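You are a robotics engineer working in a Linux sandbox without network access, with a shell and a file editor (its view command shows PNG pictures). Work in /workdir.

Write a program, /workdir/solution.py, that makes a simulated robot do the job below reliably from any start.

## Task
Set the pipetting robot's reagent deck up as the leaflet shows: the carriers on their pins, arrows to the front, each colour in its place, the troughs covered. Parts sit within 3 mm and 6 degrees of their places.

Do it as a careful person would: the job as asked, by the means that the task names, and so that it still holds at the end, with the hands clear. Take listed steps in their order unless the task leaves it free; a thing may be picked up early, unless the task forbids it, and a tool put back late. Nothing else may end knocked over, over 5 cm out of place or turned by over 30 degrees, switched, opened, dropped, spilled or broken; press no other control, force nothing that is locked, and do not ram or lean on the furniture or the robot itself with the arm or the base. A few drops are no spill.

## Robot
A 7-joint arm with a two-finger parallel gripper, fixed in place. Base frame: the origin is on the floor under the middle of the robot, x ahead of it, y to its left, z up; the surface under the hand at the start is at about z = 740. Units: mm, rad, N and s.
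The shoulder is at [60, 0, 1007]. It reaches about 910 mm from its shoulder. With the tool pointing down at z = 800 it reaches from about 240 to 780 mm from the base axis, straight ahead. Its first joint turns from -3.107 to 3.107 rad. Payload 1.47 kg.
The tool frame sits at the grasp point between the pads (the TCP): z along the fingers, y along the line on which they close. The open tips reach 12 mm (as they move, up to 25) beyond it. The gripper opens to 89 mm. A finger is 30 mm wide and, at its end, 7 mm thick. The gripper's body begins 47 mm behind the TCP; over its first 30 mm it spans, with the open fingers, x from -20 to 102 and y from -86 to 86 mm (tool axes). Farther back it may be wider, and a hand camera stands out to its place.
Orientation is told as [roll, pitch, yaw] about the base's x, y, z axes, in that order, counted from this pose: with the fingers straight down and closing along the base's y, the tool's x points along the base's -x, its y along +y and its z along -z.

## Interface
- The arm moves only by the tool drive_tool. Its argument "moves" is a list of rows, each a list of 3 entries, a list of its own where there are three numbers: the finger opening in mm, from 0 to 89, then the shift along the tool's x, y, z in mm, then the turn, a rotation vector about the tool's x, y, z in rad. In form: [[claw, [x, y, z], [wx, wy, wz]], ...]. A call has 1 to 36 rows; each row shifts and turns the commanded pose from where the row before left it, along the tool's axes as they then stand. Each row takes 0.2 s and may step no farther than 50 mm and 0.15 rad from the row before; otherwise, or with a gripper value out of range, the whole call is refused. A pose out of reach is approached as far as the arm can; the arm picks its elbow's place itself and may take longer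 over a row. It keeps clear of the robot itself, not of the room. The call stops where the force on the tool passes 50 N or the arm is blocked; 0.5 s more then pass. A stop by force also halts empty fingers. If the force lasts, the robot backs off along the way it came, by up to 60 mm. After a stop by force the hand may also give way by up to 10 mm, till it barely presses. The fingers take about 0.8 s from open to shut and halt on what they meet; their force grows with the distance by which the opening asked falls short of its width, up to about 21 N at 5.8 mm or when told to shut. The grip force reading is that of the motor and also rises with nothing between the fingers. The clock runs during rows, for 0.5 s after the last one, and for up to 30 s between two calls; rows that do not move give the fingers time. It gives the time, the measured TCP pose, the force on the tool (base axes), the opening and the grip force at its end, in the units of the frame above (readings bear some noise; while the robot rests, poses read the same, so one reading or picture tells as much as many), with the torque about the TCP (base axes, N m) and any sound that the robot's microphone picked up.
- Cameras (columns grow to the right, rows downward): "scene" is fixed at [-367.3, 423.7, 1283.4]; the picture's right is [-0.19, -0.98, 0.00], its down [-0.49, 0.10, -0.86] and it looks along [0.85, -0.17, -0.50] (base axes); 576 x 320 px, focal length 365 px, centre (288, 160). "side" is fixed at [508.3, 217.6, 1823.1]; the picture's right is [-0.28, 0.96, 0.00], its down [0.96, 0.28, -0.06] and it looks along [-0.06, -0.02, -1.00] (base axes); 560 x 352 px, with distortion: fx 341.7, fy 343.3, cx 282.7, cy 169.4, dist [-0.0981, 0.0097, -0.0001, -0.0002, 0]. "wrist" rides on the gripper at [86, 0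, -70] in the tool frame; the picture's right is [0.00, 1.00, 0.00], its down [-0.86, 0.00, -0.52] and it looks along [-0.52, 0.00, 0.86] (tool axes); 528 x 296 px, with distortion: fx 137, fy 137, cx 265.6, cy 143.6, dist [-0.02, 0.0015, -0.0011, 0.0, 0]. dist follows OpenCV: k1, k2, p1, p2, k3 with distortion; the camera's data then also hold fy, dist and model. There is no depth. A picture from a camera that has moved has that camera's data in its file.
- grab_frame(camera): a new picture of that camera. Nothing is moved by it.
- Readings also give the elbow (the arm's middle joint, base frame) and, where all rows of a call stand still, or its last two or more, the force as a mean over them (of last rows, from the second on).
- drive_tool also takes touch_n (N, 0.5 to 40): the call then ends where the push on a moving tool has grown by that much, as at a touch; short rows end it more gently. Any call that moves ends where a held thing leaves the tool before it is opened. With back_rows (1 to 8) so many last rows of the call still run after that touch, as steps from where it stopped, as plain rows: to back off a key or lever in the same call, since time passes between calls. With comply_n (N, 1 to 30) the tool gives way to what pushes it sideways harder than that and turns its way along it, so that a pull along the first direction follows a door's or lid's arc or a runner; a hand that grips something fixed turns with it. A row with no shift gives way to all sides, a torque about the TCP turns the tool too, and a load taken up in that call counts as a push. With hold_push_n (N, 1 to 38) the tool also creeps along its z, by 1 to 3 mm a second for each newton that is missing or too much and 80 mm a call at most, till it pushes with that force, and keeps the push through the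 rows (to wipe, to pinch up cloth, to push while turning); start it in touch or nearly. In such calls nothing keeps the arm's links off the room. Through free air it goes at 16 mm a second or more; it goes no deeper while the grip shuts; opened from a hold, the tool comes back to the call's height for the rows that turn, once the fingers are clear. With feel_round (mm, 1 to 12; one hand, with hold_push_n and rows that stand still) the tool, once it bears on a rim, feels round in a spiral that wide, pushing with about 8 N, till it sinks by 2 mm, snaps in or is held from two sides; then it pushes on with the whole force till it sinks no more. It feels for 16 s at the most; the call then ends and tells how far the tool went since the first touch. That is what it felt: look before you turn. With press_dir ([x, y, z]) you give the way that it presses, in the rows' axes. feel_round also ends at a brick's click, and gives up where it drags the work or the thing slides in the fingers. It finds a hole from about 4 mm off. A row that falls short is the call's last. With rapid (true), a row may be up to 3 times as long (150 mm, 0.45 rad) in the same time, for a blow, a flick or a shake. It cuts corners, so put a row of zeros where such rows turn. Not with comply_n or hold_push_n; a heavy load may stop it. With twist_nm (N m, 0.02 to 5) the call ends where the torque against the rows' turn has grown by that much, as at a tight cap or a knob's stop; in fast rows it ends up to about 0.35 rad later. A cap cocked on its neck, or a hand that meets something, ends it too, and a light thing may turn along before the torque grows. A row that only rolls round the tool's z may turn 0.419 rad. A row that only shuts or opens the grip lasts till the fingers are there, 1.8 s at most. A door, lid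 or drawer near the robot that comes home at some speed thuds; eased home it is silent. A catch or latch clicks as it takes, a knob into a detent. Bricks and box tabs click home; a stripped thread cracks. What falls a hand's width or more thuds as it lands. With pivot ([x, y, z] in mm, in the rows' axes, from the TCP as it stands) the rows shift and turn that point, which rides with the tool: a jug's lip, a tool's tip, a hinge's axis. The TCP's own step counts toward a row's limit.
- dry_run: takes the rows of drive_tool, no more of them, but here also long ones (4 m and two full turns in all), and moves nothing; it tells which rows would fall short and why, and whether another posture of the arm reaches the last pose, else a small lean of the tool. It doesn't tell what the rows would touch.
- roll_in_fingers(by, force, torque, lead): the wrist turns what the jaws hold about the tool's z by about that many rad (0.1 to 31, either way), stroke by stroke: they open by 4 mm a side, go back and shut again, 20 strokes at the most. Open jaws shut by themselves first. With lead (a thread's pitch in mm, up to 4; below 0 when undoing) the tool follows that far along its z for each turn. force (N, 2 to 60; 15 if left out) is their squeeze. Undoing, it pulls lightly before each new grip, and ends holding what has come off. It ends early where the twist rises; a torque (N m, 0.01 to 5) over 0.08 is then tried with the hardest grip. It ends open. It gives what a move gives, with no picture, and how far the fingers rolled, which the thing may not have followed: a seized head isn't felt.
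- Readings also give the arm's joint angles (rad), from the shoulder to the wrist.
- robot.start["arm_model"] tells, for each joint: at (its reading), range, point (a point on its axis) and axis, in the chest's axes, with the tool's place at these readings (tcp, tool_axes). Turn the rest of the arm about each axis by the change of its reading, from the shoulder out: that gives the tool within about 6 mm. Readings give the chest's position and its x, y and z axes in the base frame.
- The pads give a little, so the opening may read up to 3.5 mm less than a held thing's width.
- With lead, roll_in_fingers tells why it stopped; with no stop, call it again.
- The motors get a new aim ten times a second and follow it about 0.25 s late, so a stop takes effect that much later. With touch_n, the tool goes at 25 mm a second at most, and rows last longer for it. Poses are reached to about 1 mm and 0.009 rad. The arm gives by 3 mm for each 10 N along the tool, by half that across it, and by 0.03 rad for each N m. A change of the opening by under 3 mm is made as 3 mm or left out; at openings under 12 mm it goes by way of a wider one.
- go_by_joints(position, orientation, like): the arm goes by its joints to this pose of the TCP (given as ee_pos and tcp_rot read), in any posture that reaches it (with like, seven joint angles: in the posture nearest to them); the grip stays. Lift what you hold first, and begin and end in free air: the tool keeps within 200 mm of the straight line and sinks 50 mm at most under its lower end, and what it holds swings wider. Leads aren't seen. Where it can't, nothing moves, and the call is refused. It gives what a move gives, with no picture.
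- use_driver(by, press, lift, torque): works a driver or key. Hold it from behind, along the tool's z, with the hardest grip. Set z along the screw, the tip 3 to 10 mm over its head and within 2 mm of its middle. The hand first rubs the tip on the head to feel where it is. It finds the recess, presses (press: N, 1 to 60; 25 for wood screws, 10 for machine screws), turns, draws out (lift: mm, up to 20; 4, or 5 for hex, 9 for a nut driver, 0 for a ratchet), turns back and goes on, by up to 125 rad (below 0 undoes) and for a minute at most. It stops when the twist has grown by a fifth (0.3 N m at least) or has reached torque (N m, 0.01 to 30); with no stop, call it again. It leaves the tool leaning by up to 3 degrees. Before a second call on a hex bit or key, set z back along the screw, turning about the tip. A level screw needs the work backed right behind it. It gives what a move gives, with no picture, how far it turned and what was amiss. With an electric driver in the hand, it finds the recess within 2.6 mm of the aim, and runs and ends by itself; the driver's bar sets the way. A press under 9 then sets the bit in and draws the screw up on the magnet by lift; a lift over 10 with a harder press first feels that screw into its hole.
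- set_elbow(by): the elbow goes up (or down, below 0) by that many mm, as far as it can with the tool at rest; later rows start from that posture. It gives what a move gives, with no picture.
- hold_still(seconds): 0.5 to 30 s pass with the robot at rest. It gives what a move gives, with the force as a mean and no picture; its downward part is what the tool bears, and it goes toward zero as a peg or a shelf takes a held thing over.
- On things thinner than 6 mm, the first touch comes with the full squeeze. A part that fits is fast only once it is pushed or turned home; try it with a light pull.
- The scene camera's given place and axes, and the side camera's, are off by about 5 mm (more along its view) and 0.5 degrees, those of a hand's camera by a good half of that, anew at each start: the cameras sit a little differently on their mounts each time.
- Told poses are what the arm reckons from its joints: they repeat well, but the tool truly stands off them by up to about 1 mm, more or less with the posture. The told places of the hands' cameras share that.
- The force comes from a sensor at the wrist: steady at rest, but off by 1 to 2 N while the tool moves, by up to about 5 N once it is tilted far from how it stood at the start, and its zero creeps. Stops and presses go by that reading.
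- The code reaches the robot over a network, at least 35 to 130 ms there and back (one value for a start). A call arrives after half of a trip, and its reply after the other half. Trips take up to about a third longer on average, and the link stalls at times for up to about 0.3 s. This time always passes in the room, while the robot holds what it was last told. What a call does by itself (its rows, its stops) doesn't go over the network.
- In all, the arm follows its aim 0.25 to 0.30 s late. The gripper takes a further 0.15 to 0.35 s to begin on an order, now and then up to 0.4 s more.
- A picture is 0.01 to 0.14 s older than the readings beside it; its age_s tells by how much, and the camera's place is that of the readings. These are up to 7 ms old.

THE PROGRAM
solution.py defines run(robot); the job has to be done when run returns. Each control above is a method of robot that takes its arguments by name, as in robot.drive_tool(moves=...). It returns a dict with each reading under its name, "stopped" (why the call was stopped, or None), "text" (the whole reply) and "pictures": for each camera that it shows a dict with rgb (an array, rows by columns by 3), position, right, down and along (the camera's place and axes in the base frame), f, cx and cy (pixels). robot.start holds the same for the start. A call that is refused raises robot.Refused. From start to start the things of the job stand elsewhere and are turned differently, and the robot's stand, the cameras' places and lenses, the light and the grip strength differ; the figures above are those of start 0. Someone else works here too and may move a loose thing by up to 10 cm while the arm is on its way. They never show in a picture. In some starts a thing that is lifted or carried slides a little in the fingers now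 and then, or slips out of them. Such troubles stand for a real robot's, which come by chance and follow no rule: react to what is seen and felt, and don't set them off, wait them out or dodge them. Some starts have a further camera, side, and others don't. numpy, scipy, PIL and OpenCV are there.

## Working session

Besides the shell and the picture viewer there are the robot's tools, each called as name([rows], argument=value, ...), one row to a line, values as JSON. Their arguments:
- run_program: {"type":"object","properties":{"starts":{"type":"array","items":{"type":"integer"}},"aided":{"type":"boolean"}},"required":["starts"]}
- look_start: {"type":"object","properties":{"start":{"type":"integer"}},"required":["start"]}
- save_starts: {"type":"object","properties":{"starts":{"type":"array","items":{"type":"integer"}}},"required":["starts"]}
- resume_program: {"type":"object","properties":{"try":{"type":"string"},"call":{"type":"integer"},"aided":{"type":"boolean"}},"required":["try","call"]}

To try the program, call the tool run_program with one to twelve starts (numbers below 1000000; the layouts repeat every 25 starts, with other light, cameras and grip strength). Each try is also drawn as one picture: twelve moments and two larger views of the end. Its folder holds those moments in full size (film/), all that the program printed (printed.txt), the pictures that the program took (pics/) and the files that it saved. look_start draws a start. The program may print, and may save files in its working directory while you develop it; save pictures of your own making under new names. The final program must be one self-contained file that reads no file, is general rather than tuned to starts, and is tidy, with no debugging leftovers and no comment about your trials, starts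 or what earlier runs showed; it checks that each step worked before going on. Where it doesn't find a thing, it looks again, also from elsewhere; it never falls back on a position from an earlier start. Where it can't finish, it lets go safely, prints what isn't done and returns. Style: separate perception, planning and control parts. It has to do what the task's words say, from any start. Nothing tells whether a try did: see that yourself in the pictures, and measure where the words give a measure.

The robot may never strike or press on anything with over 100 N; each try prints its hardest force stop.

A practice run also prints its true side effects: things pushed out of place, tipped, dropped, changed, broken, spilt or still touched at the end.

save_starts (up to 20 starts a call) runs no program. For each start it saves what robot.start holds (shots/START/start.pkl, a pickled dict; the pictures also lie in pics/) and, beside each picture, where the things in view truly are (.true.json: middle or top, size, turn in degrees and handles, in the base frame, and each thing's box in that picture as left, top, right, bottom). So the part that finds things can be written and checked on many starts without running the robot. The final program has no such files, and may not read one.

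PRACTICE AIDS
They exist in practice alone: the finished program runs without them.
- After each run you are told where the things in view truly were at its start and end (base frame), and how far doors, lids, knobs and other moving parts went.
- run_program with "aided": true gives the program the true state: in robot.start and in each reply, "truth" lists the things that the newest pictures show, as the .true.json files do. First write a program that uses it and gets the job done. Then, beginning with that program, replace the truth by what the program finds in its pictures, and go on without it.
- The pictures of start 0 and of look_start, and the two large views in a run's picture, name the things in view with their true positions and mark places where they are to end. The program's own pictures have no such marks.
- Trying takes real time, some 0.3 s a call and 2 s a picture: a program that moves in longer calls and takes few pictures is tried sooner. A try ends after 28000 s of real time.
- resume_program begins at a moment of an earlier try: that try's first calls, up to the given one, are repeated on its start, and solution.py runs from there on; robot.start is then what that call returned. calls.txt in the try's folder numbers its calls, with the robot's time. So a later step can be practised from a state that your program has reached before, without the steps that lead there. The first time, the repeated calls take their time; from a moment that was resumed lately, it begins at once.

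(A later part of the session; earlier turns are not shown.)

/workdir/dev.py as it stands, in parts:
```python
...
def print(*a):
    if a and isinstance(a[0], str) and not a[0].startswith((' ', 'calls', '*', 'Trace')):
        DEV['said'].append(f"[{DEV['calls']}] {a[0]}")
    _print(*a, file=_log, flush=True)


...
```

View /workdir/v/end.png

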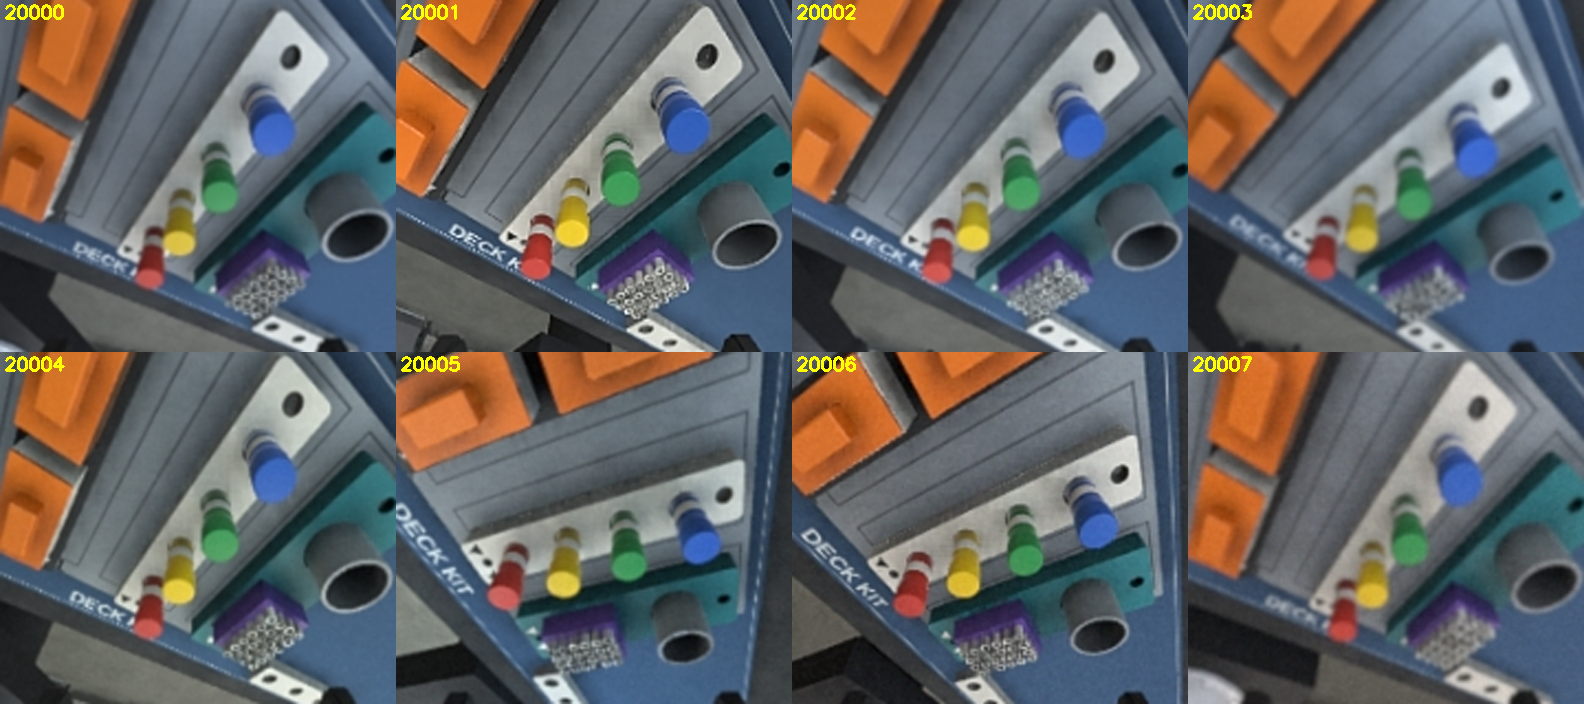

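run_program(starts=[20008,20009,20010,20011,20012,20013,20014,20015])

```text
start 20008: the program ran to its end; ended at 884 s after 361 calls; force stops 0; side effects: none; picture: runs/035_start20008/film.png
truly, at the start (base frame, mm): deck plate middle [385.0, 357.0, 761.0], turned -45.0 degrees; trough carrier middle [127.0, 615.0, 758.0], turned -45.0 degrees; vial carrier middle [182.0, 560.0, 758.0], turned -45.0 degrees; tip carrier middle [264.0, 523.0, 758.0], turned 128.0 degrees; reagent trough middle [559.0, 283.0, 768.0], turned -45.0 degrees; trough lid middle [752.0, 218.0, 751.0], turned 32.0 degrees; reagent trough middle [601.0, 240.0, 768.0], turned -45.0 degrees; trough lid middle [664.0, 213.0, 759.0], turned -174.0 degrees; dye vial middle [341.0, 174.0, 769.0], turned -158.0 degrees; dye vial middle [559.0, 100.0, 777.0], turned 125.0 degrees; dye vial middle [687.0, 286.0, 769.0], turned -169.0 degrees; dye vial middle [622.0, -2.0, 769.0], turned 87.0 degrees; pipette tip rack middle [682.0, 122.0, 771.0], turned 43.0 degrees; used tip cup middle [766.0, 312.0, 767.0], turned 12.0 degrees; deck kit board middle [375.0, 346.0, 752.0], turned -45.0 degrees
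truly, at the end (base frame, mm): deck plate middle [385.0, 357.0, 761.0], turned -45.0 degrees; trough carrier middle [327.0, 415.0, 773.0], turned -45.0 degrees; vial carrier middle [385.0, 357.0, 773.0], turned -45.0 degrees; tip carrier middle [443.0, 299.0, 773.0], turned -45.0 degrees; reagent trough middle [302.0, 390.0, 788.0], turned -45.0 degrees; trough lid middle [302.0, 391.0, 812.0], turned 135.0 degrees; reagent trough middle [352.0, 440.0, 788.0], turned -45.0 degrees; trough lid middle [352.0, 440.0, 812.0], turned 135.0 degrees; dye vial middle [348.0, 319.0, 797.0], turned -139.0 degrees; dye vial middle [373.0, 344.0, 797.0], turned 160.0 degrees; dye vial middle [398.0, 370.0, 797.0], turned -150.0 degrees; dye vial middle [424.0, 395.0, 797.0], turned 100.0 degrees; pipette tip rack middle [420.0, 275.0, 791.0], turned 135.0 degrees; used tip cup middle [472.0, 328.0, 795.0], turned 28.0 degrees; deck kit board middle [375.0, 347.0, 752.0], turned -45.0 degrees; deck leaflet middle [569.0, 572.0, 873.0], turned -48.0 degrees
The deck is set up.

start 20009: the program ran to its end; ended at 996 s after 422 calls; force stops 0; side effects: none; picture: runs/035_start20009/film.png
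truly, at the start (base frame, mm): deck plate middle [491.0, 251.0, 761.0], turned -45.0 degrees; trough carrier middle [248.0, 532.0, 758.0], turned -52.0 degrees; vial carrier middle [289.0, 454.0, 758.0], turned -45.0 degrees; tip carrier middle [368.0, 425.0, 758.0], turned -53.0 degrees; reagent trough middle [665.0, 177.0, 768.0], turned -45.0 degrees; trough lid middle [496.0, 16.0, 755.0], turned 53.0 degrees; reagent trough middle [707.0, 134.0, 768.0], turned -45.0 degrees; trough lid middle [664.0, -5.0, 759.0], turned 55.0 degrees; dye vial middle [706.0, -110.0, 777.0], turned 67.0 degrees; dye vial middle [801.0, 152.0, 769.0], turned -171.0 degrees; dye vial middle [646.0, -97.0, 777.0], turned 9.0 degrees; dye vial middle [557.0, -25.0, 777.0], turned -140.0 degrees; pipette tip rack middle [759.0, 98.0, 771.0], turned -108.0 degrees; used tip cup middle [793.0, 6.0, 775.0], turned -116.0 degrees; deck kit board middle [481.0, 240.0, 752.0], turned -45.0 degrees
truly, at the end (base frame, mm): deck plate middle [491.0, 251.0, 761.0], turned -45.0 degrees; trough carrier middle [434.0, 309.0, 773.0], turned -45.0 degrees; vial carrier middle [492.0, 251.0, 773.0], turned -45.0 degrees; tip carrier middle [550.0, 193.0, 773.0], turned -45.0 degrees; reagent trough middle [409.0, 284.0, 788.0], turned -45.0 degrees; trough lid middle [459.0, 333.0, 812.0], turned 135.0 degrees; reagent trough middle [459.0, 333.0, 788.0], turned -45.0 degrees; trough lid middle [409.0, 284.0, 812.0], turned 135.0 degrees; dye vial middle [454.0, 213.0, 797.0], turned 115.0 degrees; dye vial middle [480.0, 238.0, 797.0], turned -163.0 degrees; dye vial middle [505.0, 264.0, 797.0], turned 67.0 degrees; dye vial middle [531.0, 289.0, 797.0], turned -89.0 degrees; pipette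 tip rack middle [526.0, 169.0, 791.0], turned -45.0 degrees; used tip cup middle [579.0, 221.0, 795.0], turned -106.0 degrees; deck kit board middle [481.0, 240.0, 752.0], turned -45.0 degrees; deck leaflet middle [681.0, 449.0, 873.0], turned -42.0 degrees
trough carrier: it slipped out of the fingers
The deck is set up.

start 20010: the program ran to its end; ended at 870 s after 366 calls; force stops 0; side effects: none; picture: runs/035_start20010/film.png
truly, at the start (base frame, mm): deck plate middle [385.0, 286.0, 761.0], turned -45.0 degrees; trough carrier middle [130.0, 567.0, 758.0], turned -51.0 degrees; vial carrier middle [182.0, 489.0, 758.0], turned -45.0 degrees; tip carrier middle [245.0, 426.0, 758.0], turned -45.0 degrees; reagent trough middle [552.0, 231.0, 768.0], turned -51.0 degrees; trough lid middle [716.0, 54.0, 759.0], turned -3.0 degrees; reagent trough middle [601.0, 170.0, 768.0], turned -45.0 degrees; trough lid middle [495.0, 144.0, 759.0], turned -150.0 degrees; dye vial middle [606.0, -47.0, 777.0], turned -23.0 degrees; dye vial middle [548.0, -76.0, 777.0], turned -91.0 degrees; dye vial middle [571.0, 79.0, 777.0], turned 153.0 degrees; dye vial middle [493.0, -67.0, 769.0], turned -59.0 degrees; pipette tip rack middle [739.0, 208.0, 763.0], turned -104.0 degrees; used tip cup middle [634.0, 18.0, 775.0], turned 141.0 degrees; deck kit board middle [375.0, 276.0, 752.0], turned -45.0 degrees; deck leaflet middle [574.0, 502.0, 873.0], turned -48.0 degrees
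truly, at the end (base frame, mm): deck plate middle [385.0, 286.0, 761.0], turned -45.0 degrees; trough carrier middle [328.0, 345.0, 773.0], turned -45.0 degrees; vial carrier middle [386.0, 286.0, 773.0], turned -45.0 degrees; tip carrier middle [444.0, 228.0, 773.0], turned -45.0 degrees; reagent trough middle [303.0, 321.0, 788.0], turned -45.0 degrees; trough lid middle [303.0, 321.0, 812.0], turned -45.0 degrees; reagent trough middle [353.0, 369.0, 788.0], turned -45.0 degrees; trough lid middle [354.0, 370.0, 812.0], turned -45.0 degrees; dye vial middle [348.0, 249.0, 797.0], turned -12.0 degrees; dye vial middle [374.0, 274.0, 797.0], turned -44.0 degrees; dye vial middle [399.0, 299.0, 797.0], turned -170.0 degrees; dye vial middle [425.0, 324.0, 797.0], turned -52.0 degrees; pipette tip rack middle [421.0, 204.0, 791.0], turned 135.0 degrees; used tip cup middle [473.0, 257.0, 795.0], turned 167.0 degrees; deck kit board middle [375.0, 276.0, 752.0], turned -45.0 degrees; deck leaflet middle [574.0, 502.0, 873.0], turned -48.0 degrees
vial carrier: things have moved
The deck is set up.

start 20011: the program ran to its end; ended at 1019 s after 413 calls; force stops 0; side effects: none; picture: runs/035_start20011/film.png
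truly, at the start (base frame, mm): deck plate middle [456.0, 286.0, 761.0], turned -45.0 degrees; trough carrier middle [198.0, 544.0, 758.0], turned -45.0 degrees; vial carrier middle [253.0, 489.0, 758.0], turned -45.0 degrees; tip carrier middle [353.0, 424.0, 758.0], turned -42.0 degrees; reagent trough middle [629.0, 212.0, 768.0], turned -45.0 degrees; trough lid middle [556.0, 103.0, 759.0], turned 147.0 degrees; reagent trough middle [672.0, 170.0, 768.0], turned -45.0 degrees; trough lid middle [621.0, 76.0, 759.0], turned -42.0 degrees; dye vial middle [388.0, 173.0, 777.0], turned 175.0 degrees; dye vial middle [689.0, -8.0, 777.0], turned 4.0 degrees; dye vial middle [874.0, 173.0, 769.0], turned -40.0 degrees; dye vial middle [754.0, 93.0, 777.0], turned -110.0 degrees; pipette tip rack middle [624.0, -74.0, 771.0], turned -15.0 degrees; used tip cup middle [538.0, -36.0, 770.0], turned 123.0 degrees; deck kit board middle [445.0, 276.0, 752.0], turned -45.0 degrees; deck leaflet middle [622.0, 462.0, 873.0], turned -43.0 degrees
truly, at the end (base frame, mm): deck plate middle [456.0, 286.0, 761.0], turned -45.0 degrees; trough carrier middle [399.0, 344.0, 773.0], turned -45.0 degrees; vial carrier middle [457.0, 286.0, 773.0], turned -45.0 degrees; tip carrier middle [514.0, 228.0, 773.0], turned -45.0 degrees; reagent trough middle [374.0, 320.0, 788.0], turned -45.0 degrees; trough lid middle [425.0, 370.0, 812.0], turned 135.0 degrees; reagent trough middle [424.0, 369.0, 788.0], turned -45.0 degrees; trough lid middle [375.0, 320.0, 812.0], turned -45.0 degrees; dye vial middle [419.0, 249.0, 797.0], turned 157.0 degrees; dye vial middle [444.0, 274.0, 797.0], turned 43.0 degrees; dye vial middle [671.0, 270.0, 749.0], turned -127.0 degrees; dye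 vial middle [495.0, 325.0, 797.0], turned -93.0 degrees; pipette tip rack middle [491.0, 204.0, 791.0], turned -45.0 degrees; used tip cup middle [543.0, 256.0, 795.0], turned -166.0 degrees; deck kit board middle [446.0, 276.0, 752.0], turned -45.0 degrees; deck leaflet middle [622.0, 462.0, 873.0], turned -43.0 degrees
green vial: it slipped out of the fingers
green vial: there is no way to grip it
blue vial: it slipped out of the fingers
green vial: there is no way to grip it
green vial: there is no way to grip it
Not in place: green vial

start 20012: the program ran to its end; ended at 917 s after 371 calls; force stops 0; side effects: none; picture: runs/035_start20012/film.png
truly, at the start (base frame, mm): deck plate middle [491.0, 322.0, 761.0], turned -45.0 degrees; trough carrier middle [230.0, 613.0, 758.0], turned 129.0 degrees; vial carrier middle [289.0, 525.0, 758.0], turned -45.0 degrees; tip carrier middle [351.0, 462.0, 758.0], turned -45.0 degrees; reagent trough middle [665.0, 247.0, 768.0], turned -45.0 degrees; trough lid middle [384.0, 208.0, 758.0], turned 135.0 degrees; reagent trough middle [723.0, 189.0, 768.0], turned 114.0 degrees; trough lid middle [703.0, 79.0, 759.0], turned -166.0 degrees; dye vial middle [844.0, 110.0, 777.0], turned -28.0 degrees; dye vial middle [489.0, 122.0, 777.0], turned -166.0 degrees; dye vial middle [795.0, 59.0, 777.0], turned 43.0 degrees; dye vial middle [614.0, -54.0, 769.0], turned 113.0 degrees; pipette tip rack middle [831.0, 186.0, 768.0], turned -6.0 degrees; used tip cup middle [756.0, -21.0, 771.0], turned -10.0 degrees; deck kit board middle [481.0, 311.0, 752.0], turned -45.0 degrees
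truly, at the end (base frame, mm): deck plate middle [492.0, 322.0, 761.0], turned -45.0 degrees; trough carrier middle [434.0, 380.0, 773.0], turned -45.0 degrees; vial carrier middle [492.0, 322.0, 773.0], turned -45.0 degrees; tip carrier middle [550.0, 264.0, 773.0], turned -45.0 degrees; reagent trough middle [409.0, 355.0, 788.0], turned -45.0 degrees; trough lid middle [459.0, 405.0, 812.0], turned 135.0 degrees; reagent trough middle [459.0, 404.0, 788.0], turned 135.0 degrees; trough lid middle [409.0, 355.0, 812.0], turned -45.0 degrees; dye vial middle [454.0, 283.0, 797.0], turned -21.0 degrees; dye vial middle [479.0, 309.0, 797.0], turned -137.0 degrees; dye vial middle [504.0, 335.0, 797.0], turned 88.0 degrees; dye vial middle [531.0, 359.0, 797.0], turned 160.0 degrees; pipette tip rack middle [526.0, 239.0, 791.0], turned 135.0 degrees; used tip cup middle [578.0, 292.0, 795.0], turned 28.0 degrees; deck kit board middle [481.0, 311.0, 752.0], turned -45.0 degrees; deck leaflet middle [686.0, 532.0, 873.0], turned -55.0 degrees
tip carrier: the fingers met something
The deck is set up.

start 20013: the program ran to its end; ended at 860 s after 356 calls; force stops 0; side effects: none; picture: runs/035_start20013/film.png
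truly, at the start (base frame, mm): deck plate middle [425.0, -170.0, 761.0], turned -90.0 degrees; trough carrier middle [425.0, 195.0, 758.0], turned -90.0 degrees; vial carrier middle [425.0, 117.0, 758.0], turned -90.0 degrees; tip carrier middle [464.0, 21.0, 758.0], turned -88.0 degrees; reagent trough middle [495.0, -345.0, 768.0], turned -90.0 degrees; trough lid middle [402.0, -371.0, 759.0], turned -22.0 degrees; reagent trough middle [497.0, -456.0, 768.0], turned 89.0 degrees; trough lid middle [418.0, -450.0, 759.0], turned -141.0 degrees; dye vial middle [501.0, -574.0, 777.0], turned -124.0 degrees; dye vial middle [254.0, -263.0, 769.0], turned -174.0 degrees; dye vial middle [311.0, -574.0, 777.0], turned -32.0 degrees; dye vial middle [247.0, -418.0, 769.0], turned -32.0 degrees; pipette tip rack middle [600.0, -540.0, 763.0], turned 64.0 degrees; used tip cup middle [371.0, -549.0, 775.0], turned -87.0 degrees; draining peg middle [311.0, -710.0, 793.0], turned -90.0 degrees; draining peg middle [359.0, -710.0, 793.0], turned -90.0 degrees
truly, at the end (base frame, mm): deck plate middle [425.0, -170.0, 761.0], turned -90.0 degrees; trough carrier middle [425.0, -87.0, 773.0], turned -90.0 degrees; vial carrier middle [425.0, -169.0, 773.0], turned -90.0 degrees; tip carrier middle [425.0, -251.0, 773.0], turned -90.0 degrees; reagent trough middle [390.0, -87.0, 788.0], turned -90.0 degrees; trough lid middle [391.0, -87.0, 812.0], turned 90.0 degrees; reagent trough middle [460.0, -87.0, 788.0], turned 90.0 degrees; trough lid middle [461.0, -88.0, 812.0], turned -90.0 degrees; dye vial middle [372.0, -170.0, 797.0], turned 132.0 degrees; dye vial middle [408.0, -170.0, 797.0], turned -123.0 degrees; dye vial middle [444.0, -169.0, 797.0], turned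 -40.0 degrees; dye vial middle [480.0, -169.0, 797.0], turned 28.0 degrees; pipette tip rack middle [392.0, -251.0, 791.0], turned 90.0 degrees; used tip cup middle [466.0, -251.0, 795.0], turned -53.0 degrees; deck kit board middle [410.0, -170.0, 752.0], turned -90.0 degrees; deck leaflet middle [711.0, -189.0, 873.0], turned -80.0 degrees
The deck is set up.

start 20014: the program ran to its end; ended at 913 s after 389 calls; force stops 0; side effects: none; picture: runs/035_start20014/film.png
truly, at the start (base frame, mm): deck plate middle [491.0, 180.0, 761.0], turned -45.0 degrees; trough carrier middle [233.0, 438.0, 758.0], turned -45.0 degrees; vial carrier middle [289.0, 383.0, 758.0], turned -45.0 degrees; tip carrier middle [373.0, 337.0, 758.0], turned 122.0 degrees; reagent trough middle [665.0, 106.0, 768.0], turned -45.0 degrees; trough lid middle [672.0, -35.0, 759.0], turned 165.0 degrees; reagent trough middle [707.0, 64.0, 768.0], turned -45.0 degrees; trough lid middle [434.0, 30.0, 759.0], turned -161.0 degrees; dye vial middle [562.0, -6.0, 777.0], turned -13.0 degrees; dye vial middle [793.0, -88.0, 777.0], turned -46.0 degrees; dye vial middle [698.0, -98.0, 777.0], turned 140.0 degrees; dye vial middle [472.0, -57.0, 769.0], turned -74.0 degrees; pipette tip rack middle [817.0, 104.0, 763.0], turned -141.0 degrees; used tip cup middle [677.0, -139.0, 775.0], turned 135.0 degrees; deck kit board middle [481.0, 170.0, 752.0], turned -45.0 degrees
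truly, at the end (base frame, mm): deck plate middle [491.0, 180.0, 761.0], turned -45.0 degrees; trough carrier middle [434.0, 238.0, 773.0], turned -45.0 degrees; vial carrier middle [492.0, 180.0, 773.0], turned -45.0 degrees; tip carrier middle [550.0, 122.0, 773.0], turned -45.0 degrees; reagent trough middle [410.0, 213.0, 788.0], turned -45.0 degrees; trough lid middle [410.0, 213.0, 812.0], turned 135.0 degrees; reagent trough middle [459.0, 263.0, 788.0], turned -45.0 degrees; trough lid middle [459.0, 263.0, 812.0], turned -45.0 degrees; dye vial middle [454.0, 142.0, 797.0], turned 6.0 degrees; dye vial middle [480.0, 167.0, 797.0], turned 0.0 degrees; dye vial middle [505.0, 193.0, 797.0], turned 137.0 degrees; dye vial middle [530.0, 218.0, 797.0], turned -14.0 degrees; pipette tip rack middle [527.0, 98.0, 791.0], turned 135.0 degrees; used tip cup middle [579.0, 151.0, 795.0], turned 170.0 degrees; deck kit board middle [481.0, 170.0, 752.0], turned -45.0 degrees; deck leaflet middle [676.0, 394.0, 873.0], turned -44.0 degrees
used tip cup: it is not between the fingers
used tip cup: it slipped out of the fingers
The deck is set up.

start 20015: the program ran to its end; ended at 845 s after 353 calls; force stops 0; side effects: none; picture: runs/035_start20015/film.png
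truly, at the start (base frame, mm): deck plate middle [456.0, 216.0, 761.0], turned -45.0 degrees; trough carrier middle [212.0, 529.0, 758.0], turned 144.0 degrees; vial carrier middle [253.0, 419.0, 758.0], turned -45.0 degrees; tip carrier middle [316.0, 356.0, 758.0], turned -45.0 degrees; reagent trough middle [629.0, 141.0, 768.0], turned -45.0 degrees; trough lid middle [784.0, -22.0, 759.0], turned 15.0 degrees; reagent trough middle [734.0, 59.0, 768.0], turned 32.0 degrees; trough lid middle [791.0, 114.0, 751.0], turned 57.0 degrees; dye vial middle [782.0, 201.0, 769.0], turned -44.0 degrees; dye vial middle [735.0, 173.0, 769.0], turned -101.0 degrees; dye vial middle [380.0, 99.0, 777.0], turned 154.0 degrees; dye vial middle [532.0, -111.0, 769.0], turned -154.0 degrees; pipette tip rack middle [732.0, -83.0, 771.0], turned -112.0 degrees; used tip cup middle [615.0, -38.0, 775.0], turned -111.0 degrees; deck leaflet middle [639.0, 430.0, 873.0], turned -51.0 degrees; deck kit board middle [445.0, 205.0, 752.0], turned -45.0 degrees
truly, at the end (base frame, mm): deck plate middle [456.0, 216.0, 761.0], turned -45.0 degrees; trough carrier middle [398.0, 274.0, 773.0], turned -45.0 degrees; vial carrier middle [457.0, 216.0, 773.0], turned -45.0 degrees; tip carrier middle [514.0, 158.0, 773.0], turned -45.0 degrees; reagent trough middle [374.0, 250.0, 788.0], turned -45.0 degrees; trough lid middle [423.0, 298.0, 812.0], turned 135.0 degrees; reagent trough middle [423.0, 299.0, 788.0], turned 135.0 degrees; trough lid middle [374.0, 250.0, 812.0], turned -45.0 degrees; dye vial middle [419.0, 178.0, 797.0], turned 103.0 degrees; dye vial middle [444.0, 203.0, 797.0], turned 25.0 degrees; dye vial middle [470.0, 228.0, 797.0], turned 172.0 degrees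; dye vial middle [495.0, 253.0, 797.0], turned -96.0 degrees; pipette tip rack middle [491.0, 134.0, 791.0], turned -45.0 degrees; used tip cup middle [543.0, 186.0, 795.0], turned -94.0 degrees; deck kit board middle [446.0, 205.0, 752.0], turned -45.0 degrees; deck leaflet middle [639.0, 430.0, 873.0], turned -51.0 degrees
The deck is set up.
```

View /workdir/runs/035_start20011/film.png

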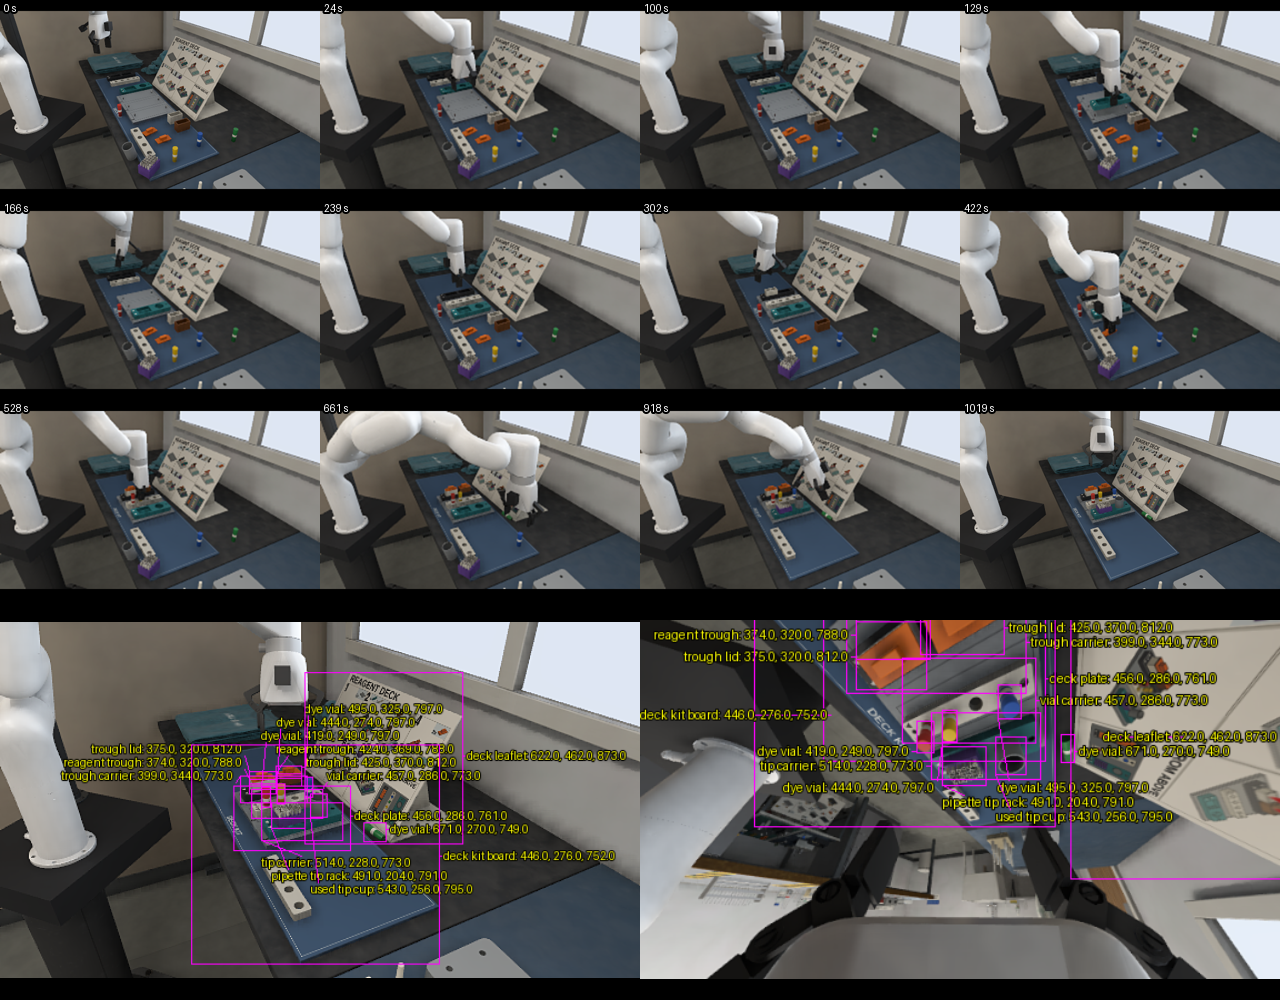

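```bash
cd /workdir && python3 - <<'E'
import numpy as np
c=np.array([456,286]);a=np.radians(-45)
x=np.array([np.cos(a),np.sin(a)]);y=np.array([-np.sin(a),np.cos(a)])
for n,p in dict(vial=(671,270),start=(874,173),leaf=(622,462)).items():
    d=np.array(p)-c;print(n,d@x,d@y, np.hypot(p[0]-60,p[1]))
E
grep -n "" runs/035_start20011/calls.txt | sed -n 255,330p | cut -c1-150; cat dev.py | head -120
```

```text
vial 163.3416664540925 140.71424945612293 667.9977544872438
start 375.47370081005676 215.667568261897 832.1808697632985
leaf -7.071067811865454 241.83051916579925 727.5218209785876
255:255 584.6 s drive_tool
256:256 584.7 s grab_frame
257:257 588.3 s drive_tool
258:258 588.4 s grab_frame
259:259 590.0 s drive_tool
260:260 591.8 s drive_tool
261:261 596.2 s drive_tool
262:262 597.9 s drive_tool
263:263 599.5 s drive_tool
264:264 600.9 s drive_tool
265:265 602.9 s drive_tool
266:266 606.8 s drive_tool
267:267 606.9 s grab_frame
268:268 612.8 s drive_tool
269:269 612.8 s grab_frame
270:270 620.1 s drive_tool
271:271 620.2 s grab_frame
272:272 627.3 s drive_tool
273:273 627.3 s grab_frame
274:274 636.3 s drive_tool
275:275 639.6 s drive_tool
276:276 639.7 s grab_frame
277:277 647.6 s drive_tool
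278:278 651.6 s drive_tool
279:279 651.6 s grab_frame
280:280 661.1 s drive_tool
281:281 665.1 s drive_tool
282:282 665.2 s grab_frame
283:283 672.6 s drive_tool
284:284 672.6 s grab_frame
285:285 675.2 s drive_tool
286:286 677.4 s drive_tool
287:287 681.3 s drive_tool
288:288 681.4 s grab_frame
289:289 685.1 s drive_tool
290:290 685.1 s grab_frame
291:291 687.0 s drive_tool
292:292 688.8 s drive_tool
293:293 691.1 s drive_tool
294:294 692.9 s drive_tool
295:295 694.4 s drive_tool
296:296 695.7 s drive_tool
297:297 697.9 s drive_tool
298:298 701.3 s drive_tool
299:299 701.3 s grab_frame
300:300 706.7 s drive_tool
301:301 706.8 s grab_frame
302:302 712.8 s drive_tool
303:303 712.8 s grab_frame
304:304 717.0 s drive_tool
305:305 717.0 s grab_frame
306:306 720.1 s drive_tool
307:307 722.0 s drive_tool
308:308 724.8 s drive_tool
309:309 724.9 s grab_frame
310:310 729.0 s drive_tool
311:311 729.1 s grab_frame
312:312 730.9 s drive_tool
313:313 732.7 s drive_tool
314:314 735.9 s drive_tool
315:315 735.9 s grab_frame
316:316 740.1 s drive_tool
317:317 741.7 s drive_tool
318:318 743.2 s drive_tool
319:319 744.7 s drive_tool
320:320 746.7 s drive_tool
321:321 750.7 s drive_tool
322:322 750.7 s grab_frame
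323:323 756.8 s drive_tool
324:324 756.9 s grab_frame
325:325 762.3 s drive_tool
326:326 762.3 s grab_frame
327:327 769.7 s drive_tool
328:328 769.7 s grab_frame
329:329 781.4 s drive_tool
330:330 783.2 s drive_tool

# ---------------------------------------------------------------- dev only
import resource, pickle, time, traceback
np.set_printoptions(precision=2, suppress=True, linewidth=170)
DEV = dict(views=[], events=[], truth={}, calls=0, last=None, said=[], now=[])
KINDS = {'trough carrier': 'trough carrier', 'vial carrier': 'vial carrier', 'tip carrier': 'tip carrier', 'trough': 'reagent trough', 'vial': 'dye vial', 'cup': 'used tip cup', 'rack': 'pipette tip rack'}


def _err(part, T):
    kind = 'trough lid' if part.name.startswith('lid') else KINDS.get(part.name) or KINDS[part.name.split()[-1]]
    c = carry(T, part.shape.middle)
    ts = [t for t in DEV['now'] if t['name'] == kind]
    if not ts:
        return ''
    t = min(ts, key=lambda t: norm(c - t['centre']))
    per = {0: 1e-9, 1: 360, 2: 180}[part.symmetry]
    dy = (np.degrees(np.arctan2(T[1, 0], T[0, 0])) - t['yaw'] + per / 2) % per - per / 2
    return f"ERR {np.round(c - t['centre'], 1)} yaw {dy:.0f} tilt {np.degrees(tilt(T)):.0f}/{t['tilt']}{' z' + str(T[:3, 2].round(1)) if tilt(T) > 1 else ''}"


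def note(kind, *a):
    ids = lambda views: [getattr(v, 'n', -1) for v in views]
    say = lambda *x: print(f"  [{DEV['calls']}]", *x)
    if kind == 'begin':
        DEV['scout'] = a[0]
    elif kind == 'standing':
        i = np.argmax(a[0] * a[1])
        say('standing', *[round(float(x[i]), 2) for x in a])
    elif kind == 'shows':
        if DEV['last']:
            c, e, n = a[0]
            what, DEV['last'] = DEV['last'], None
            DEV['events'][-1]['shows'] = (c, e, n)
            if not what.startswith('confirm') or e < .33 or c < .45 or n < 20:
                say(what, f"c{c:.2f} e{e:.2f} n{n:.0f}")
    elif kind in ('find', 'confirm', 'in hand'):
        part, T, views = a[:3]
        b = DEV['scout'].bench
        DEV['events'].append(dict(kind=kind, part=b.parts.index(part), T=T, views=ids(views), more=a[3:], poses=[p.pose for p in b.parts], seated=[p.is_seated for p in b.parts]))
        if T is None:
            say(kind, part.name, 'nothing')
        else:
            v = ids(views)
            DEV['last'] = f"{kind} {part.name} v{v if len(v) < 5 else len(v)} @{carry(inverse(b.deck), carry(T, part.shape.middle)).round(0)} {_err(part, T)}" + DEV.pop('home', '')
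            if kind == 'in hand':
                d = inverse(views[0].tool) @ T @ inverse(a[3]) @ views[0].tool
                m = views[0].tool[:3, :3].T @ (carry(T, part.shape.middle) - carry(a[3], part.shape.middle))
                DEV['last'] += f" slid {m.round(1)} {turn_between(np.eye(4), d)[1]:.3f} {a[4].round(1)}"
    elif kind == 'transfer':
        part, p = a[:2]
        say('plan', part.name, 'seat' if p.is_seat else 'PARK', f"w{p.width:.0f} lean {lean_of(p.pick):.2f}->{lean_of(p.target @ p.grip):.2f} tw {a[2]} grip {p.grip[:3, 3].round(0)} cost {p.cost:.2f}")
    elif kind in ('lowered', 'felt', 'pushed', 'landed'):
        say(kind, f"short {a[1]:.1f} f {a[2]['force']} {str(a[2]['stopped'])[:60]}")
    elif kind == 'miss':
        if norm(a[1][:3, 3]) < 30:
            say('miss', a[0].name, a[1][:3, 3].round(1), f"tilt {tilt(a[1]):.3f} yaw {np.arctan2(a[1][1, 0], a[1][0, 0]):.3f}")
    elif kind == 'home':
        DEV['home'] = f" home {a[3](a[1]):.2f} free {a[3](a[2]) if a[2] is not None else 0:.2f}"
    elif kind == 'shade':
        DEV['home'] = DEV.get('home', '') + f" sh{a[2]:.2f}@{a[0]:.1f}"
    elif kind == 'shove':
        if a[0] > 1.2:
            say('SHOVE', round(a[0], 1))
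    elif kind == 'askew':
        say('ASKEW', a[0].name, a[1], a[2].cost, a[2].target[:3, 3])
    elif kind == 'neighbour':
        say('NEIGHBOUR', a[0].name, round(a[1], 1))


class Spy:
    def __init__(self, robot):
        self.robot, self.start, self.Refused = robot, robot.start, robot.Refused

    def __getattr__(self, name):
        def call(**k):
            r = getattr(self.robot, name)(**k)
            DEV['calls'] += 1
            if DEV['calls'] > 1100:
                raise KeyboardInterrupt
            if name == 'grab_frame':
                DEV['now'] = list(r.get('truth') or [])
            elif r['stopped'] and not ('touch_n' in k and k['moves'][0][0] == 0 and 'as much as' in r['stopped']):
                print(f"  [{DEV['calls']}] STOPPED {name}: {r['stopped'][:70]} | f {r['force']} w {r['gripper_width']} j {r['joint angles']}")
            DEV['t'] = r.get('time_s', DEV.get('t'))
            return r
        return call


_view, _run, _follow = Bench.view, run, Arm.follow


def _spy_view(self, picture, tool, opening):
    v = _view(self, picture, tool, opening)
    v.n = len(DEV['views'])
    DEV['views'].append(dict(pic=dict(picture), T=tool, w=opening, truth=DEV['now'], call=DEV['calls'], j=DEV['scout'].arm.joints))
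    return v


def _spy_follow(self, path, *a, **k):
    ok = _follow(self, path, *a, **k)
    if not ok and self.reading['stopped'] is None:
        print(f"  [{DEV['calls']}] SHORT by {(path[-1] - self.pose)[:3, 3]} {turn_between(self.pose, path[-1])} j {self.joints}")
    return ok


Bench.view, Arm.follow = _spy_view, _spy_follow


_print, _log = print, open('dev.txt', 'w')


def print(*a):
    if a and isinstance(a[0], str) and not a[0].startswith((' ', 'calls', '*', 'Trace')):
        DEV['said'].append(f"[{DEV['calls']}] {a[0]}")
    _print(*a, file=_log, flush=True)


def run(robot):
    t = time.process_time()
    try:
```

```bash
cd /workdir && cat reh.py; cat rl.py; sed -n 120,200p dev.py; ls runs/035_start20011/pics | sed -n '150,175p' | tr '\n' ' '
```

```text
"""kinematic rehearsal with perfect perception: python reh.py seed seconds [tumble]"""
from p1 import *
import types
lib.note=lambda k,*a: None
class Fake:
    Refused=Exception
    def __init__(s,st,b):
        s.b=b;s.K=Kinematics(st);s.w=89.;s.held=None;s.T=tool_pose(carry(b.deck,(0,0,250)),np.arctan2(b.deck[1,3],b.deck[0,3]));s.start=s.read();s.bad={};s.calls=0;s.true={p:p.pose for p in b.parts}
    def read(s):
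        return {'ee_pos':s.T[:3,3],'tcp_rot':Rotation.from_matrix(s.T[:3,:3]@FINGERS_DOWN).as_euler('xyz'),'gripper_width':s.w,'joint angles':np.zeros(7),'stopped':None,'force':0}
    def check(s,T,guarded):
        hp=carry(T,FINE(round(s.w)));lo=hp[:,2].min()
        things=[(p.name,[x.moved(s.true[p]) for x in p.shape.solids]) for p in s.b.parts if not(s.held and p is s.held[0])]+[('leaflet',[x.moved(s.b.leaflet) for x in s.b.sheet.solids]),('deck',[x.moved(s.b.deck) for x in s.b.board.solids])]
        groups=[('hand',hp)]+([('load',carry(T@s.held[1],s.held[0].shape.corners))] if s.held and not guarded else [])
        for who,pts in groups:
            for n,so in things:
                for x in so:
                    if norm(x.frame[:3,3]-pts.mean(0))>x.radius+260 : continue
                    near=pts[norm(pts-x.frame[:3,3])<x.radius+10]
                    if not len(near): continue
                    g=x.gap(near).min()
                    if g<(0.5 if guarded else 2.5 if s.slow else 6):
                        k=(s.job,who,n,'guard' if guarded else 'slow' if s.slow else 'fast');s.bad[k]=min(s.bad.get(k,99),round(float(g),1))
    def drive_tool(s,moves,**k):
        s.calls+=1
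        for claw,d,r in moves:
            G=s.T@pose(d,r);n=int(max(norm(np.array(d))/10,norm(np.array(r))/.04))+1;s.slow=norm(np.array(d))<16 and norm(np.array(r))<.03
            if norm(np.array(d))+norm(np.array(r))>0:
                if k.get('touch_n')==3: return s.read()
                for i in range(n): s.check(blend(s.T,G,(i+1)/n),'touch_n' in k)
            s.T=G
            if claw==0 and s.held is None:
                h=s.handler;s.w=h.plan.width;s.held=(h.part,inverse(h.plan.grip))
            elif claw>0:
                if s.held: s.true[s.held[0]]=shifted(s.T@s.held[1],1.5*Z);s.held=None
                s.w=claw
        return s.read()
@cache
def FINE(w): return np.vstack([x.surface(5 if x.radius<30 else 9) for x in finger_solids(w)]+[x.surface(10 if x.radius<100 else 15) for x in HAND_SOLIDS+CAMERA_SOLIDS])
lib.Scout.look=lambda s: types.SimpleNamespace(eye=(s.arm.pose@s.planner.camera)[:3,3],tool=s.arm.pose)
lib.Scout.check_neighbours=lambda *a: True
lib.Scout.survey=lambda *a,**k: None
def _find(s,part,*a,**k): part.pose=R.true[part];return True
lib.Bench.find=_find;lib.Bench.is_there=lambda *a: True;lib.refine=lambda p,T,*a: T
lib.Bench.in_hand=lambda s,p,e,v: e;lib.Bench.seat_as_seen=lambda s,p,v,h: s.goal(p)
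_move=lib.Handler.move
def move(h,v):
    R.handler=h;R.steps+=('S' if h.plan.is_seat else 'P');_move(h,v)
lib.Handler.move=move
seed,secs=int(sys.argv[1]),float(sys.argv[2]);tumble=len(sys.argv)>3;T0=time.time();n=seed
while time.time()-T0<secs and (tumble or n<25):
    rng=np.random.default_rng(n);st,b=true_bench(n%25);what=[]
    for p in (rng.choice(b.parts,4,replace=False) if tumble else ()):
        for _ in range(200):
            k=rng.integers(len(p.stances));at=(rng.uniform(-380,380),rng.uniform(-120,100),0)
            if abs(at[0])<150: continue
            T=pose(carry(b.deck,at),Z*rng.uniform(0,7))@p.stances[k]@pose(-p.shape.middle);T=settle(p.shape,T[None],b.floor)[0]
            pts=carry(T,p.shape.hull)
            if np.ptp(b.floor(pts))<1 and min(x.gap(pts).min() for x in b.loose_solids(p))>6: p.pose=T;what.append(f'{p.name}:{k}');break
    R=Fake(st,b);arm=Arm(R);scout=Scout(arm,b,Planner(Kinematics(st),b,camera_of(st)));log=[];t=time.time()
    for rnd in range(2):
      for p in scout.planner.order():
        if p.is_seated or not p.can_be_seated: continue
        R.job,R.steps=p.name,'';set_in(scout,p)
        if R.steps!='S' or not p.is_seated: log.append(f'{p.name}={R.steps}'+('' if p.is_seated else ' FAILED'))
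    print(n,what,log,f'{time.time()-t:.0f}s','ALL' if all(p.is_seated for p in b.parts) else 'INCOMPLETE',flush=True)
    for k,g in R.bad.items(): print('     ',k,g,flush=True)
    n+=2
"""helpers for run logs"""
from ds import *
import lib,sys,time
np.set_printoptions(precision=2,suppress=True,linewidth=170)
class Log:
    def __init__(s,name):
        s.d=pickle.load(open(glob.glob(f'runs/{name}*/log.pkl')[0],'rb'));s.b=b=Bench()
        b._lay_deck(s.d['deck']);b.leaflet,b.mount,b.white=s.d['leaflet'],s.d['mount'],s.d['white'];s.ev=s.d['events']
    def view(s,i):
        e=s.d['log'][i];return s.b.view(e['pic'],e['T'],e['w'])
    def truth(s,i): return s.d['log'][i]['truth']
    def at(s,e):
        for p,T,k in zip(s.b.parts,e['poses'],e['seated']): p.pose,p.is_seated=T,k
        return s.b.parts[e['part']],[s.view(i) for i in e['views']]
    def event(s,kind,v): return [e for e in s.ev if e['kind']==kind and v in e['views']]
def crop(view,items,centre,half=40,s=6):
    im=overlay(view,items,s);u=view.pixels(carry(view.inward,centre))[0];x,y=((u+.5)*s).astype(int)
    im=cv2.copyMakeBorder(im,*[half*s]*4,cv2.BORDER_CONSTANT);return im[y:y+2*half*s,x:x+2*half*s]
    try:
        _run(Spy(robot))
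    except BaseException:
        _print(traceback.format_exc()[-900:])
    b = DEV['scout'].bench
    j = np.array([v['j'] for v in DEV['views']])
    _print('; '.join(DEV['said'][-14:]))
    _print(f"rss {resource.getrusage(0).ru_maxrss / 1e3:.0f} calls {DEV['calls']} pics {len(DEV['views'])} cpu {time.process_time() - t:.0f} sim {DEV['t']} j3 {j[:, 2].min():.2f} {j[:, 2].max():.2f}")
    pickle.dump(dict(log=DEV['views'], events=DEV['events'], deck=b.deck, leaflet=b.leaflet, mount=b.mount, white=b.white,
                     start={k: (dict(v) if k == 'pictures' else v) for k, v in dict(robot.start).items()}), open('log.pkl', 'wb'))
258_wrist.png 261_wrist.json 261_wrist.png 263_wrist.json 263_wrist.png 267_wrist.json 267_wrist.png 269_wrist.json 269_wrist.png 273_wrist.json 273_wrist.png 281_wrist.json 281_wrist.png 283_wrist.json 283_wrist.png 285_wrist.json 285_wrist.png 290_wrist.json 290_wrist.png 295_wrist.json 295_wrist.png 298_wrist.json 298_wrist.png 307_wrist.json 307_wrist.png 309_wrist.json 
```

```bash
cd /workdir && cat p1.py | head -60; python3 - <<'E'
import cv2,numpy as np
t=[]
for n in (267,269,273,281,283,285):
    import glob
    im=cv2.imread(f'runs/035_start20011/pics/{n}_wrist.png');cv2.putText(im,str(n),(4,18),0,0.6,(0,255,255),2);t.append(im)
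cv2.imwrite('v/a.png',np.vstack([np.hstack(t[:3]),np.hstack(t[3:])]))
E
ls runs/035_start20011/pics | grep png | tr '\n' ' '
```

```text
"""plan the whole job from the true layout"""
from ds import *
import lib,time,sys,json
np.set_printoptions(precision=2,suppress=True,linewidth=170)
def layout(n):
    st=pickle.load(open(f'shots/{n}/start.pkl','rb'));th={}
    for f in glob.glob(f'shots/{n}/**/*.true.json',recursive=True):
        j=json.load(open(f));j=j['things'] if isinstance(j,dict) and 'things' in j else j
        for t in j: th[t['name'],tuple(t['centre'])]=t
    return st,list(th.values())
def true_bench(n,rng=None):
    st,th=layout(n);b=Bench();d=dict(truth=th);b._lay_deck(deck_truth(d))
    b.leaflet=b.deck@pose((15,170,0))
    lf=tr(d,'leaflet') or [t for t in th if 'leaflet' in t['name']]
    if lf:
        T=pose((*lf[0]['centre'][:2],740),Z*np.radians(lf[0]['yaw']));b.leaflet=T@pose((0,-96,0))
    if n+100 in ALL:
        dd=load(n+100);b.leaflet=truth_pose(tr(dd,'deck leaflet')[0])@pose((0,-96.5,0))
    pool={}
    for t in th: pool.setdefault(t['name'],[]).append(t)
    if rng is not None:
        for v in pool.values(): rng.shuffle(v)
    for p in b.parts:
        t=pool[kind(p.name)].pop(0);c=np.array(t['centre']);R=spin(Z*np.radians(t['yaw']))
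        if t['tilt']>170: R=R@UPSIDE_DOWN
        elif t['tilt']>80: R=R@ON_SIDE[0]
        elif t['tilt']:
            x,y,_=carry(inverse(b.deck),c);out=min([(abs(x-410),X),(abs(y+150),-Y),(abs(y-120),Y)],key=lambda e:e[0])[1]
            R=spin(np.cross(Z,b.deck[:3,:3]@out)*np.radians(t['tilt']))@R
        T=shifted(R,c)@pose(-p.shape.middle);p.pose=settle(p.shape,T[None],b.floor)[0]
    return st,b
def camera_of(st):
    a=Arm(type('R',(),dict(start=st)));return inverse(a.pose)@View(st['pictures']['wrist'],a.pose,89).told
if __name__=='__main__':
    info={}
    lib.note=lambda k,*a: info.__setitem__(k,a)
    for n in map(int,sys.argv[1:]):
        sys.stdout.flush()
        st,b=true_bench(n);pl=Planner(Kinematics(st),b,camera_of(st));print('==',n)
        for p in b.parts:
            for k in range(4):
                t0=time.time();room=Room(b,p);t1=time.time();plan=pl.transfer(room,p);t2=time.time()
                if plan is None: print('  NO PLAN',p.name);break
                put=plan.target@plan.grip
                held=np.vstack([hand_points(plan.width),carry(inverse(plan.grip),p.shape.corners)])
                r=pl.route(room,shifted(plan.pick,Z*60),shifted(put,Z*45),held);t3=time.time()
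                v=pl.viewpoint(room,carry(p.pose,p.shape.corners),170,0,0);t4=time.time()
                _,_,tw,tk=info['transfer'];gc=plan.cost
                odd=not plan.is_seat or lean_of(plan.pick)>.01 or tk>.4 or r is None or v is None or tw
                if odd or len(sys.argv)==2:
                  print(f'  {p.name:24s} {"seat" if plan.is_seat else "PARK"} w{plan.width:.0f} lean {lean_of(plan.pick):.2f}->{lean_of(put):.2f} tw {tw} grip {plan.grip[:3,3]} take {tk:.2f} g {gc:.2f} {info["destination"][1][:4]} route {r and len(r)} view {v is not None} t {t1-t0:.1f} {t2-t1:.1f} {t3-t2:.1f} {t4-t3:.1f}')
                p.pose=plan.target
                if plan.is_seat: break
000_scene.png 000_side.png 000_wrist.png 003_wrist.png 007_wrist.png 010_wrist.png 012_wrist.png 015_wrist.png 018_wrist.png 020_wrist.png 023_wrist.png 025_wrist.png 028_wrist.png 030_wrist.png 033_wrist.png 035_wrist.png 039_wrist.png 041_wrist.png 044_wrist.png 048_wrist.png 051_wrist.png 056_wrist.png 059_wrist.png 064_wrist.png 072_wrist.png 075_wrist.png 078_wrist.png 080_wrist.png 085_wrist.png 087_wrist.png 092_wrist.png 100_wrist.png 103_wrist.png 105_wrist.png 108_wrist.png 112_wrist.png 114_wrist.png 119_wrist.png 127_wrist.png 130_wrist.png 132_wrist.png 134_wrist.png 139_wrist.png 141_wrist.png 146_wrist.png 153_wrist.png 156_wrist.png 158_wrist.png 160_wrist.png 165_wrist.png 167_wrist.png 171_wrist.png 180_wrist.png 182_wrist.png 185_wrist.png 187_wrist.png 191_wrist.png 193_wrist.png 198_wrist.png 205_wrist.png 208_wrist.png 210_wrist.png 212_wrist.png 216_wrist.png 219_wrist.png 223_wrist.png 230_wrist.png 233_wrist.png 235_wrist.png 237_wrist.png 241_wrist.png 243_wrist.png 248_wrist.png 256_wrist.png 258_wrist.png 261_wrist.png 263_wrist.png 267_wrist.png 269_wrist.png 273_wrist.png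 281_wrist.png 283_wrist.png 285_wrist.png 290_wrist.png 295_wrist.png 298_wrist.png 307_wrist.png 309_wrist.png 312_wrist.png 314_wrist.png 317_wrist.png 320_wrist.png 324_wrist.png 326_wrist.png 330_wrist.png 332_wrist.png 342_wrist.png 344_wrist.png 346_wrist.png 348_wrist.png 352_wrist.png 354_wrist.png 359_wrist.png 366_wrist.png 368_wrist.png 370_wrist.png 372_wrist.png 377_wrist.png 379_wrist.png 383_wrist.png 390_wrist.png 392_wrist.png 395_wrist.png 397_wrist.png 401_wrist.png 403_wrist.png 407_wrist.png 418_wrist.png 420_wrist.png 422_wrist.png 424_wrist.png 426_wrist.png 428_wrist.png 430_wrist.png 435_wrist.png 438_wrist.png 440_wrist.png 442_wrist.png 444_wrist.png 446_wrist.png 448_wrist.png 452_wrist.png 455_wrist.png 457_wrist.png 459_wrist.png 461_wrist.png 
```

View /workdir/v/a.png

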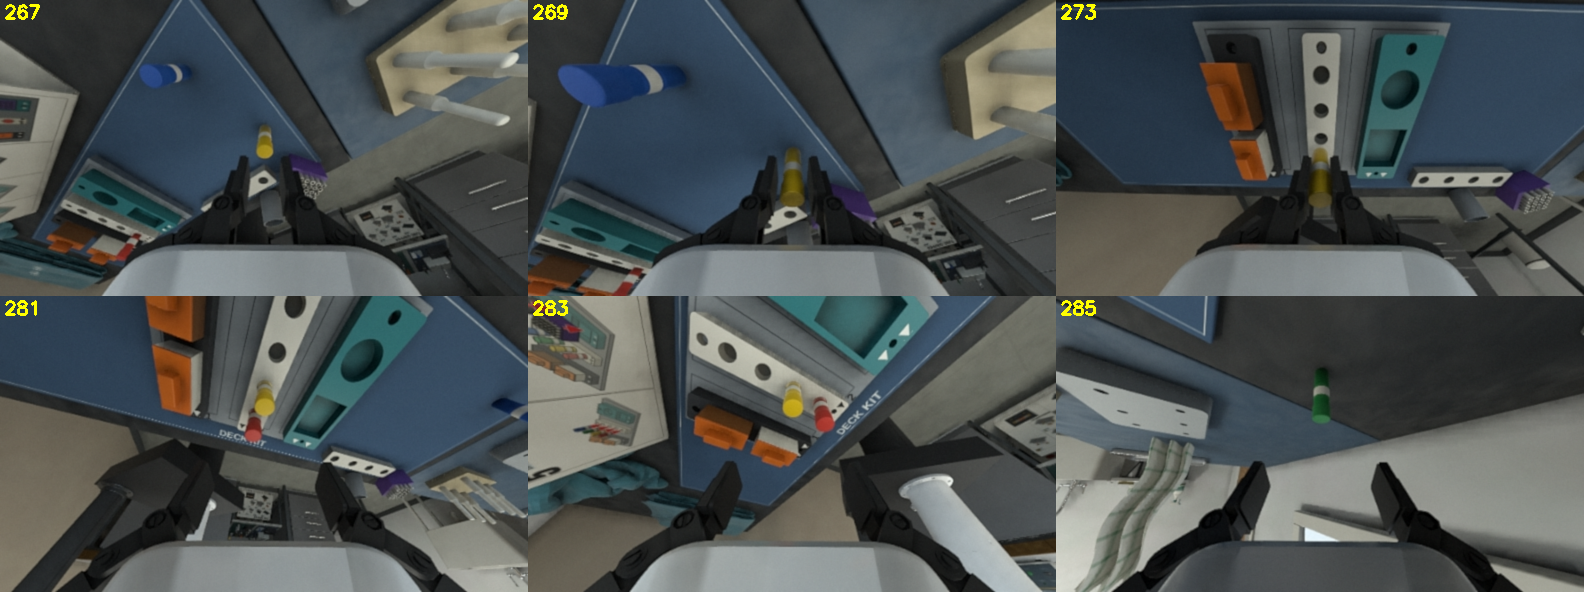

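```bash
cd /workdir && python3 - <<'E'
import cv2,numpy as np
t=[]
for n in (307,312,317,320,324,326,426,428,430):
    im=cv2.imread(f'runs/035_start20011/pics/{n}_wrist.png');cv2.putText(im,str(n),(4,18),0,0.6,(0,255,255),2);t.append(im)
cv2.imwrite('v/a.png',np.vstack([np.hstack(t[:3]),np.hstack(t[3:6]),np.hstack(t[6:])]))
E
cat runs/035_start20011/pics/324_wrist.json
```

```text
{"position": [716.8, 142.5, 911.9], "right": [0.8008, 0.599, 0.0009], "down": [0.4417, -0.5917, 0.6744], "along": [0.4044, -0.5396, -0.7384], "f": 137.0, "cx": 265.6, "cy": 143.6, "fy": 137.0, "dist": [-0.02, 0.0015, -0.0011, 0.0, 0], "model": "radial", "age_s": 0.094}
```

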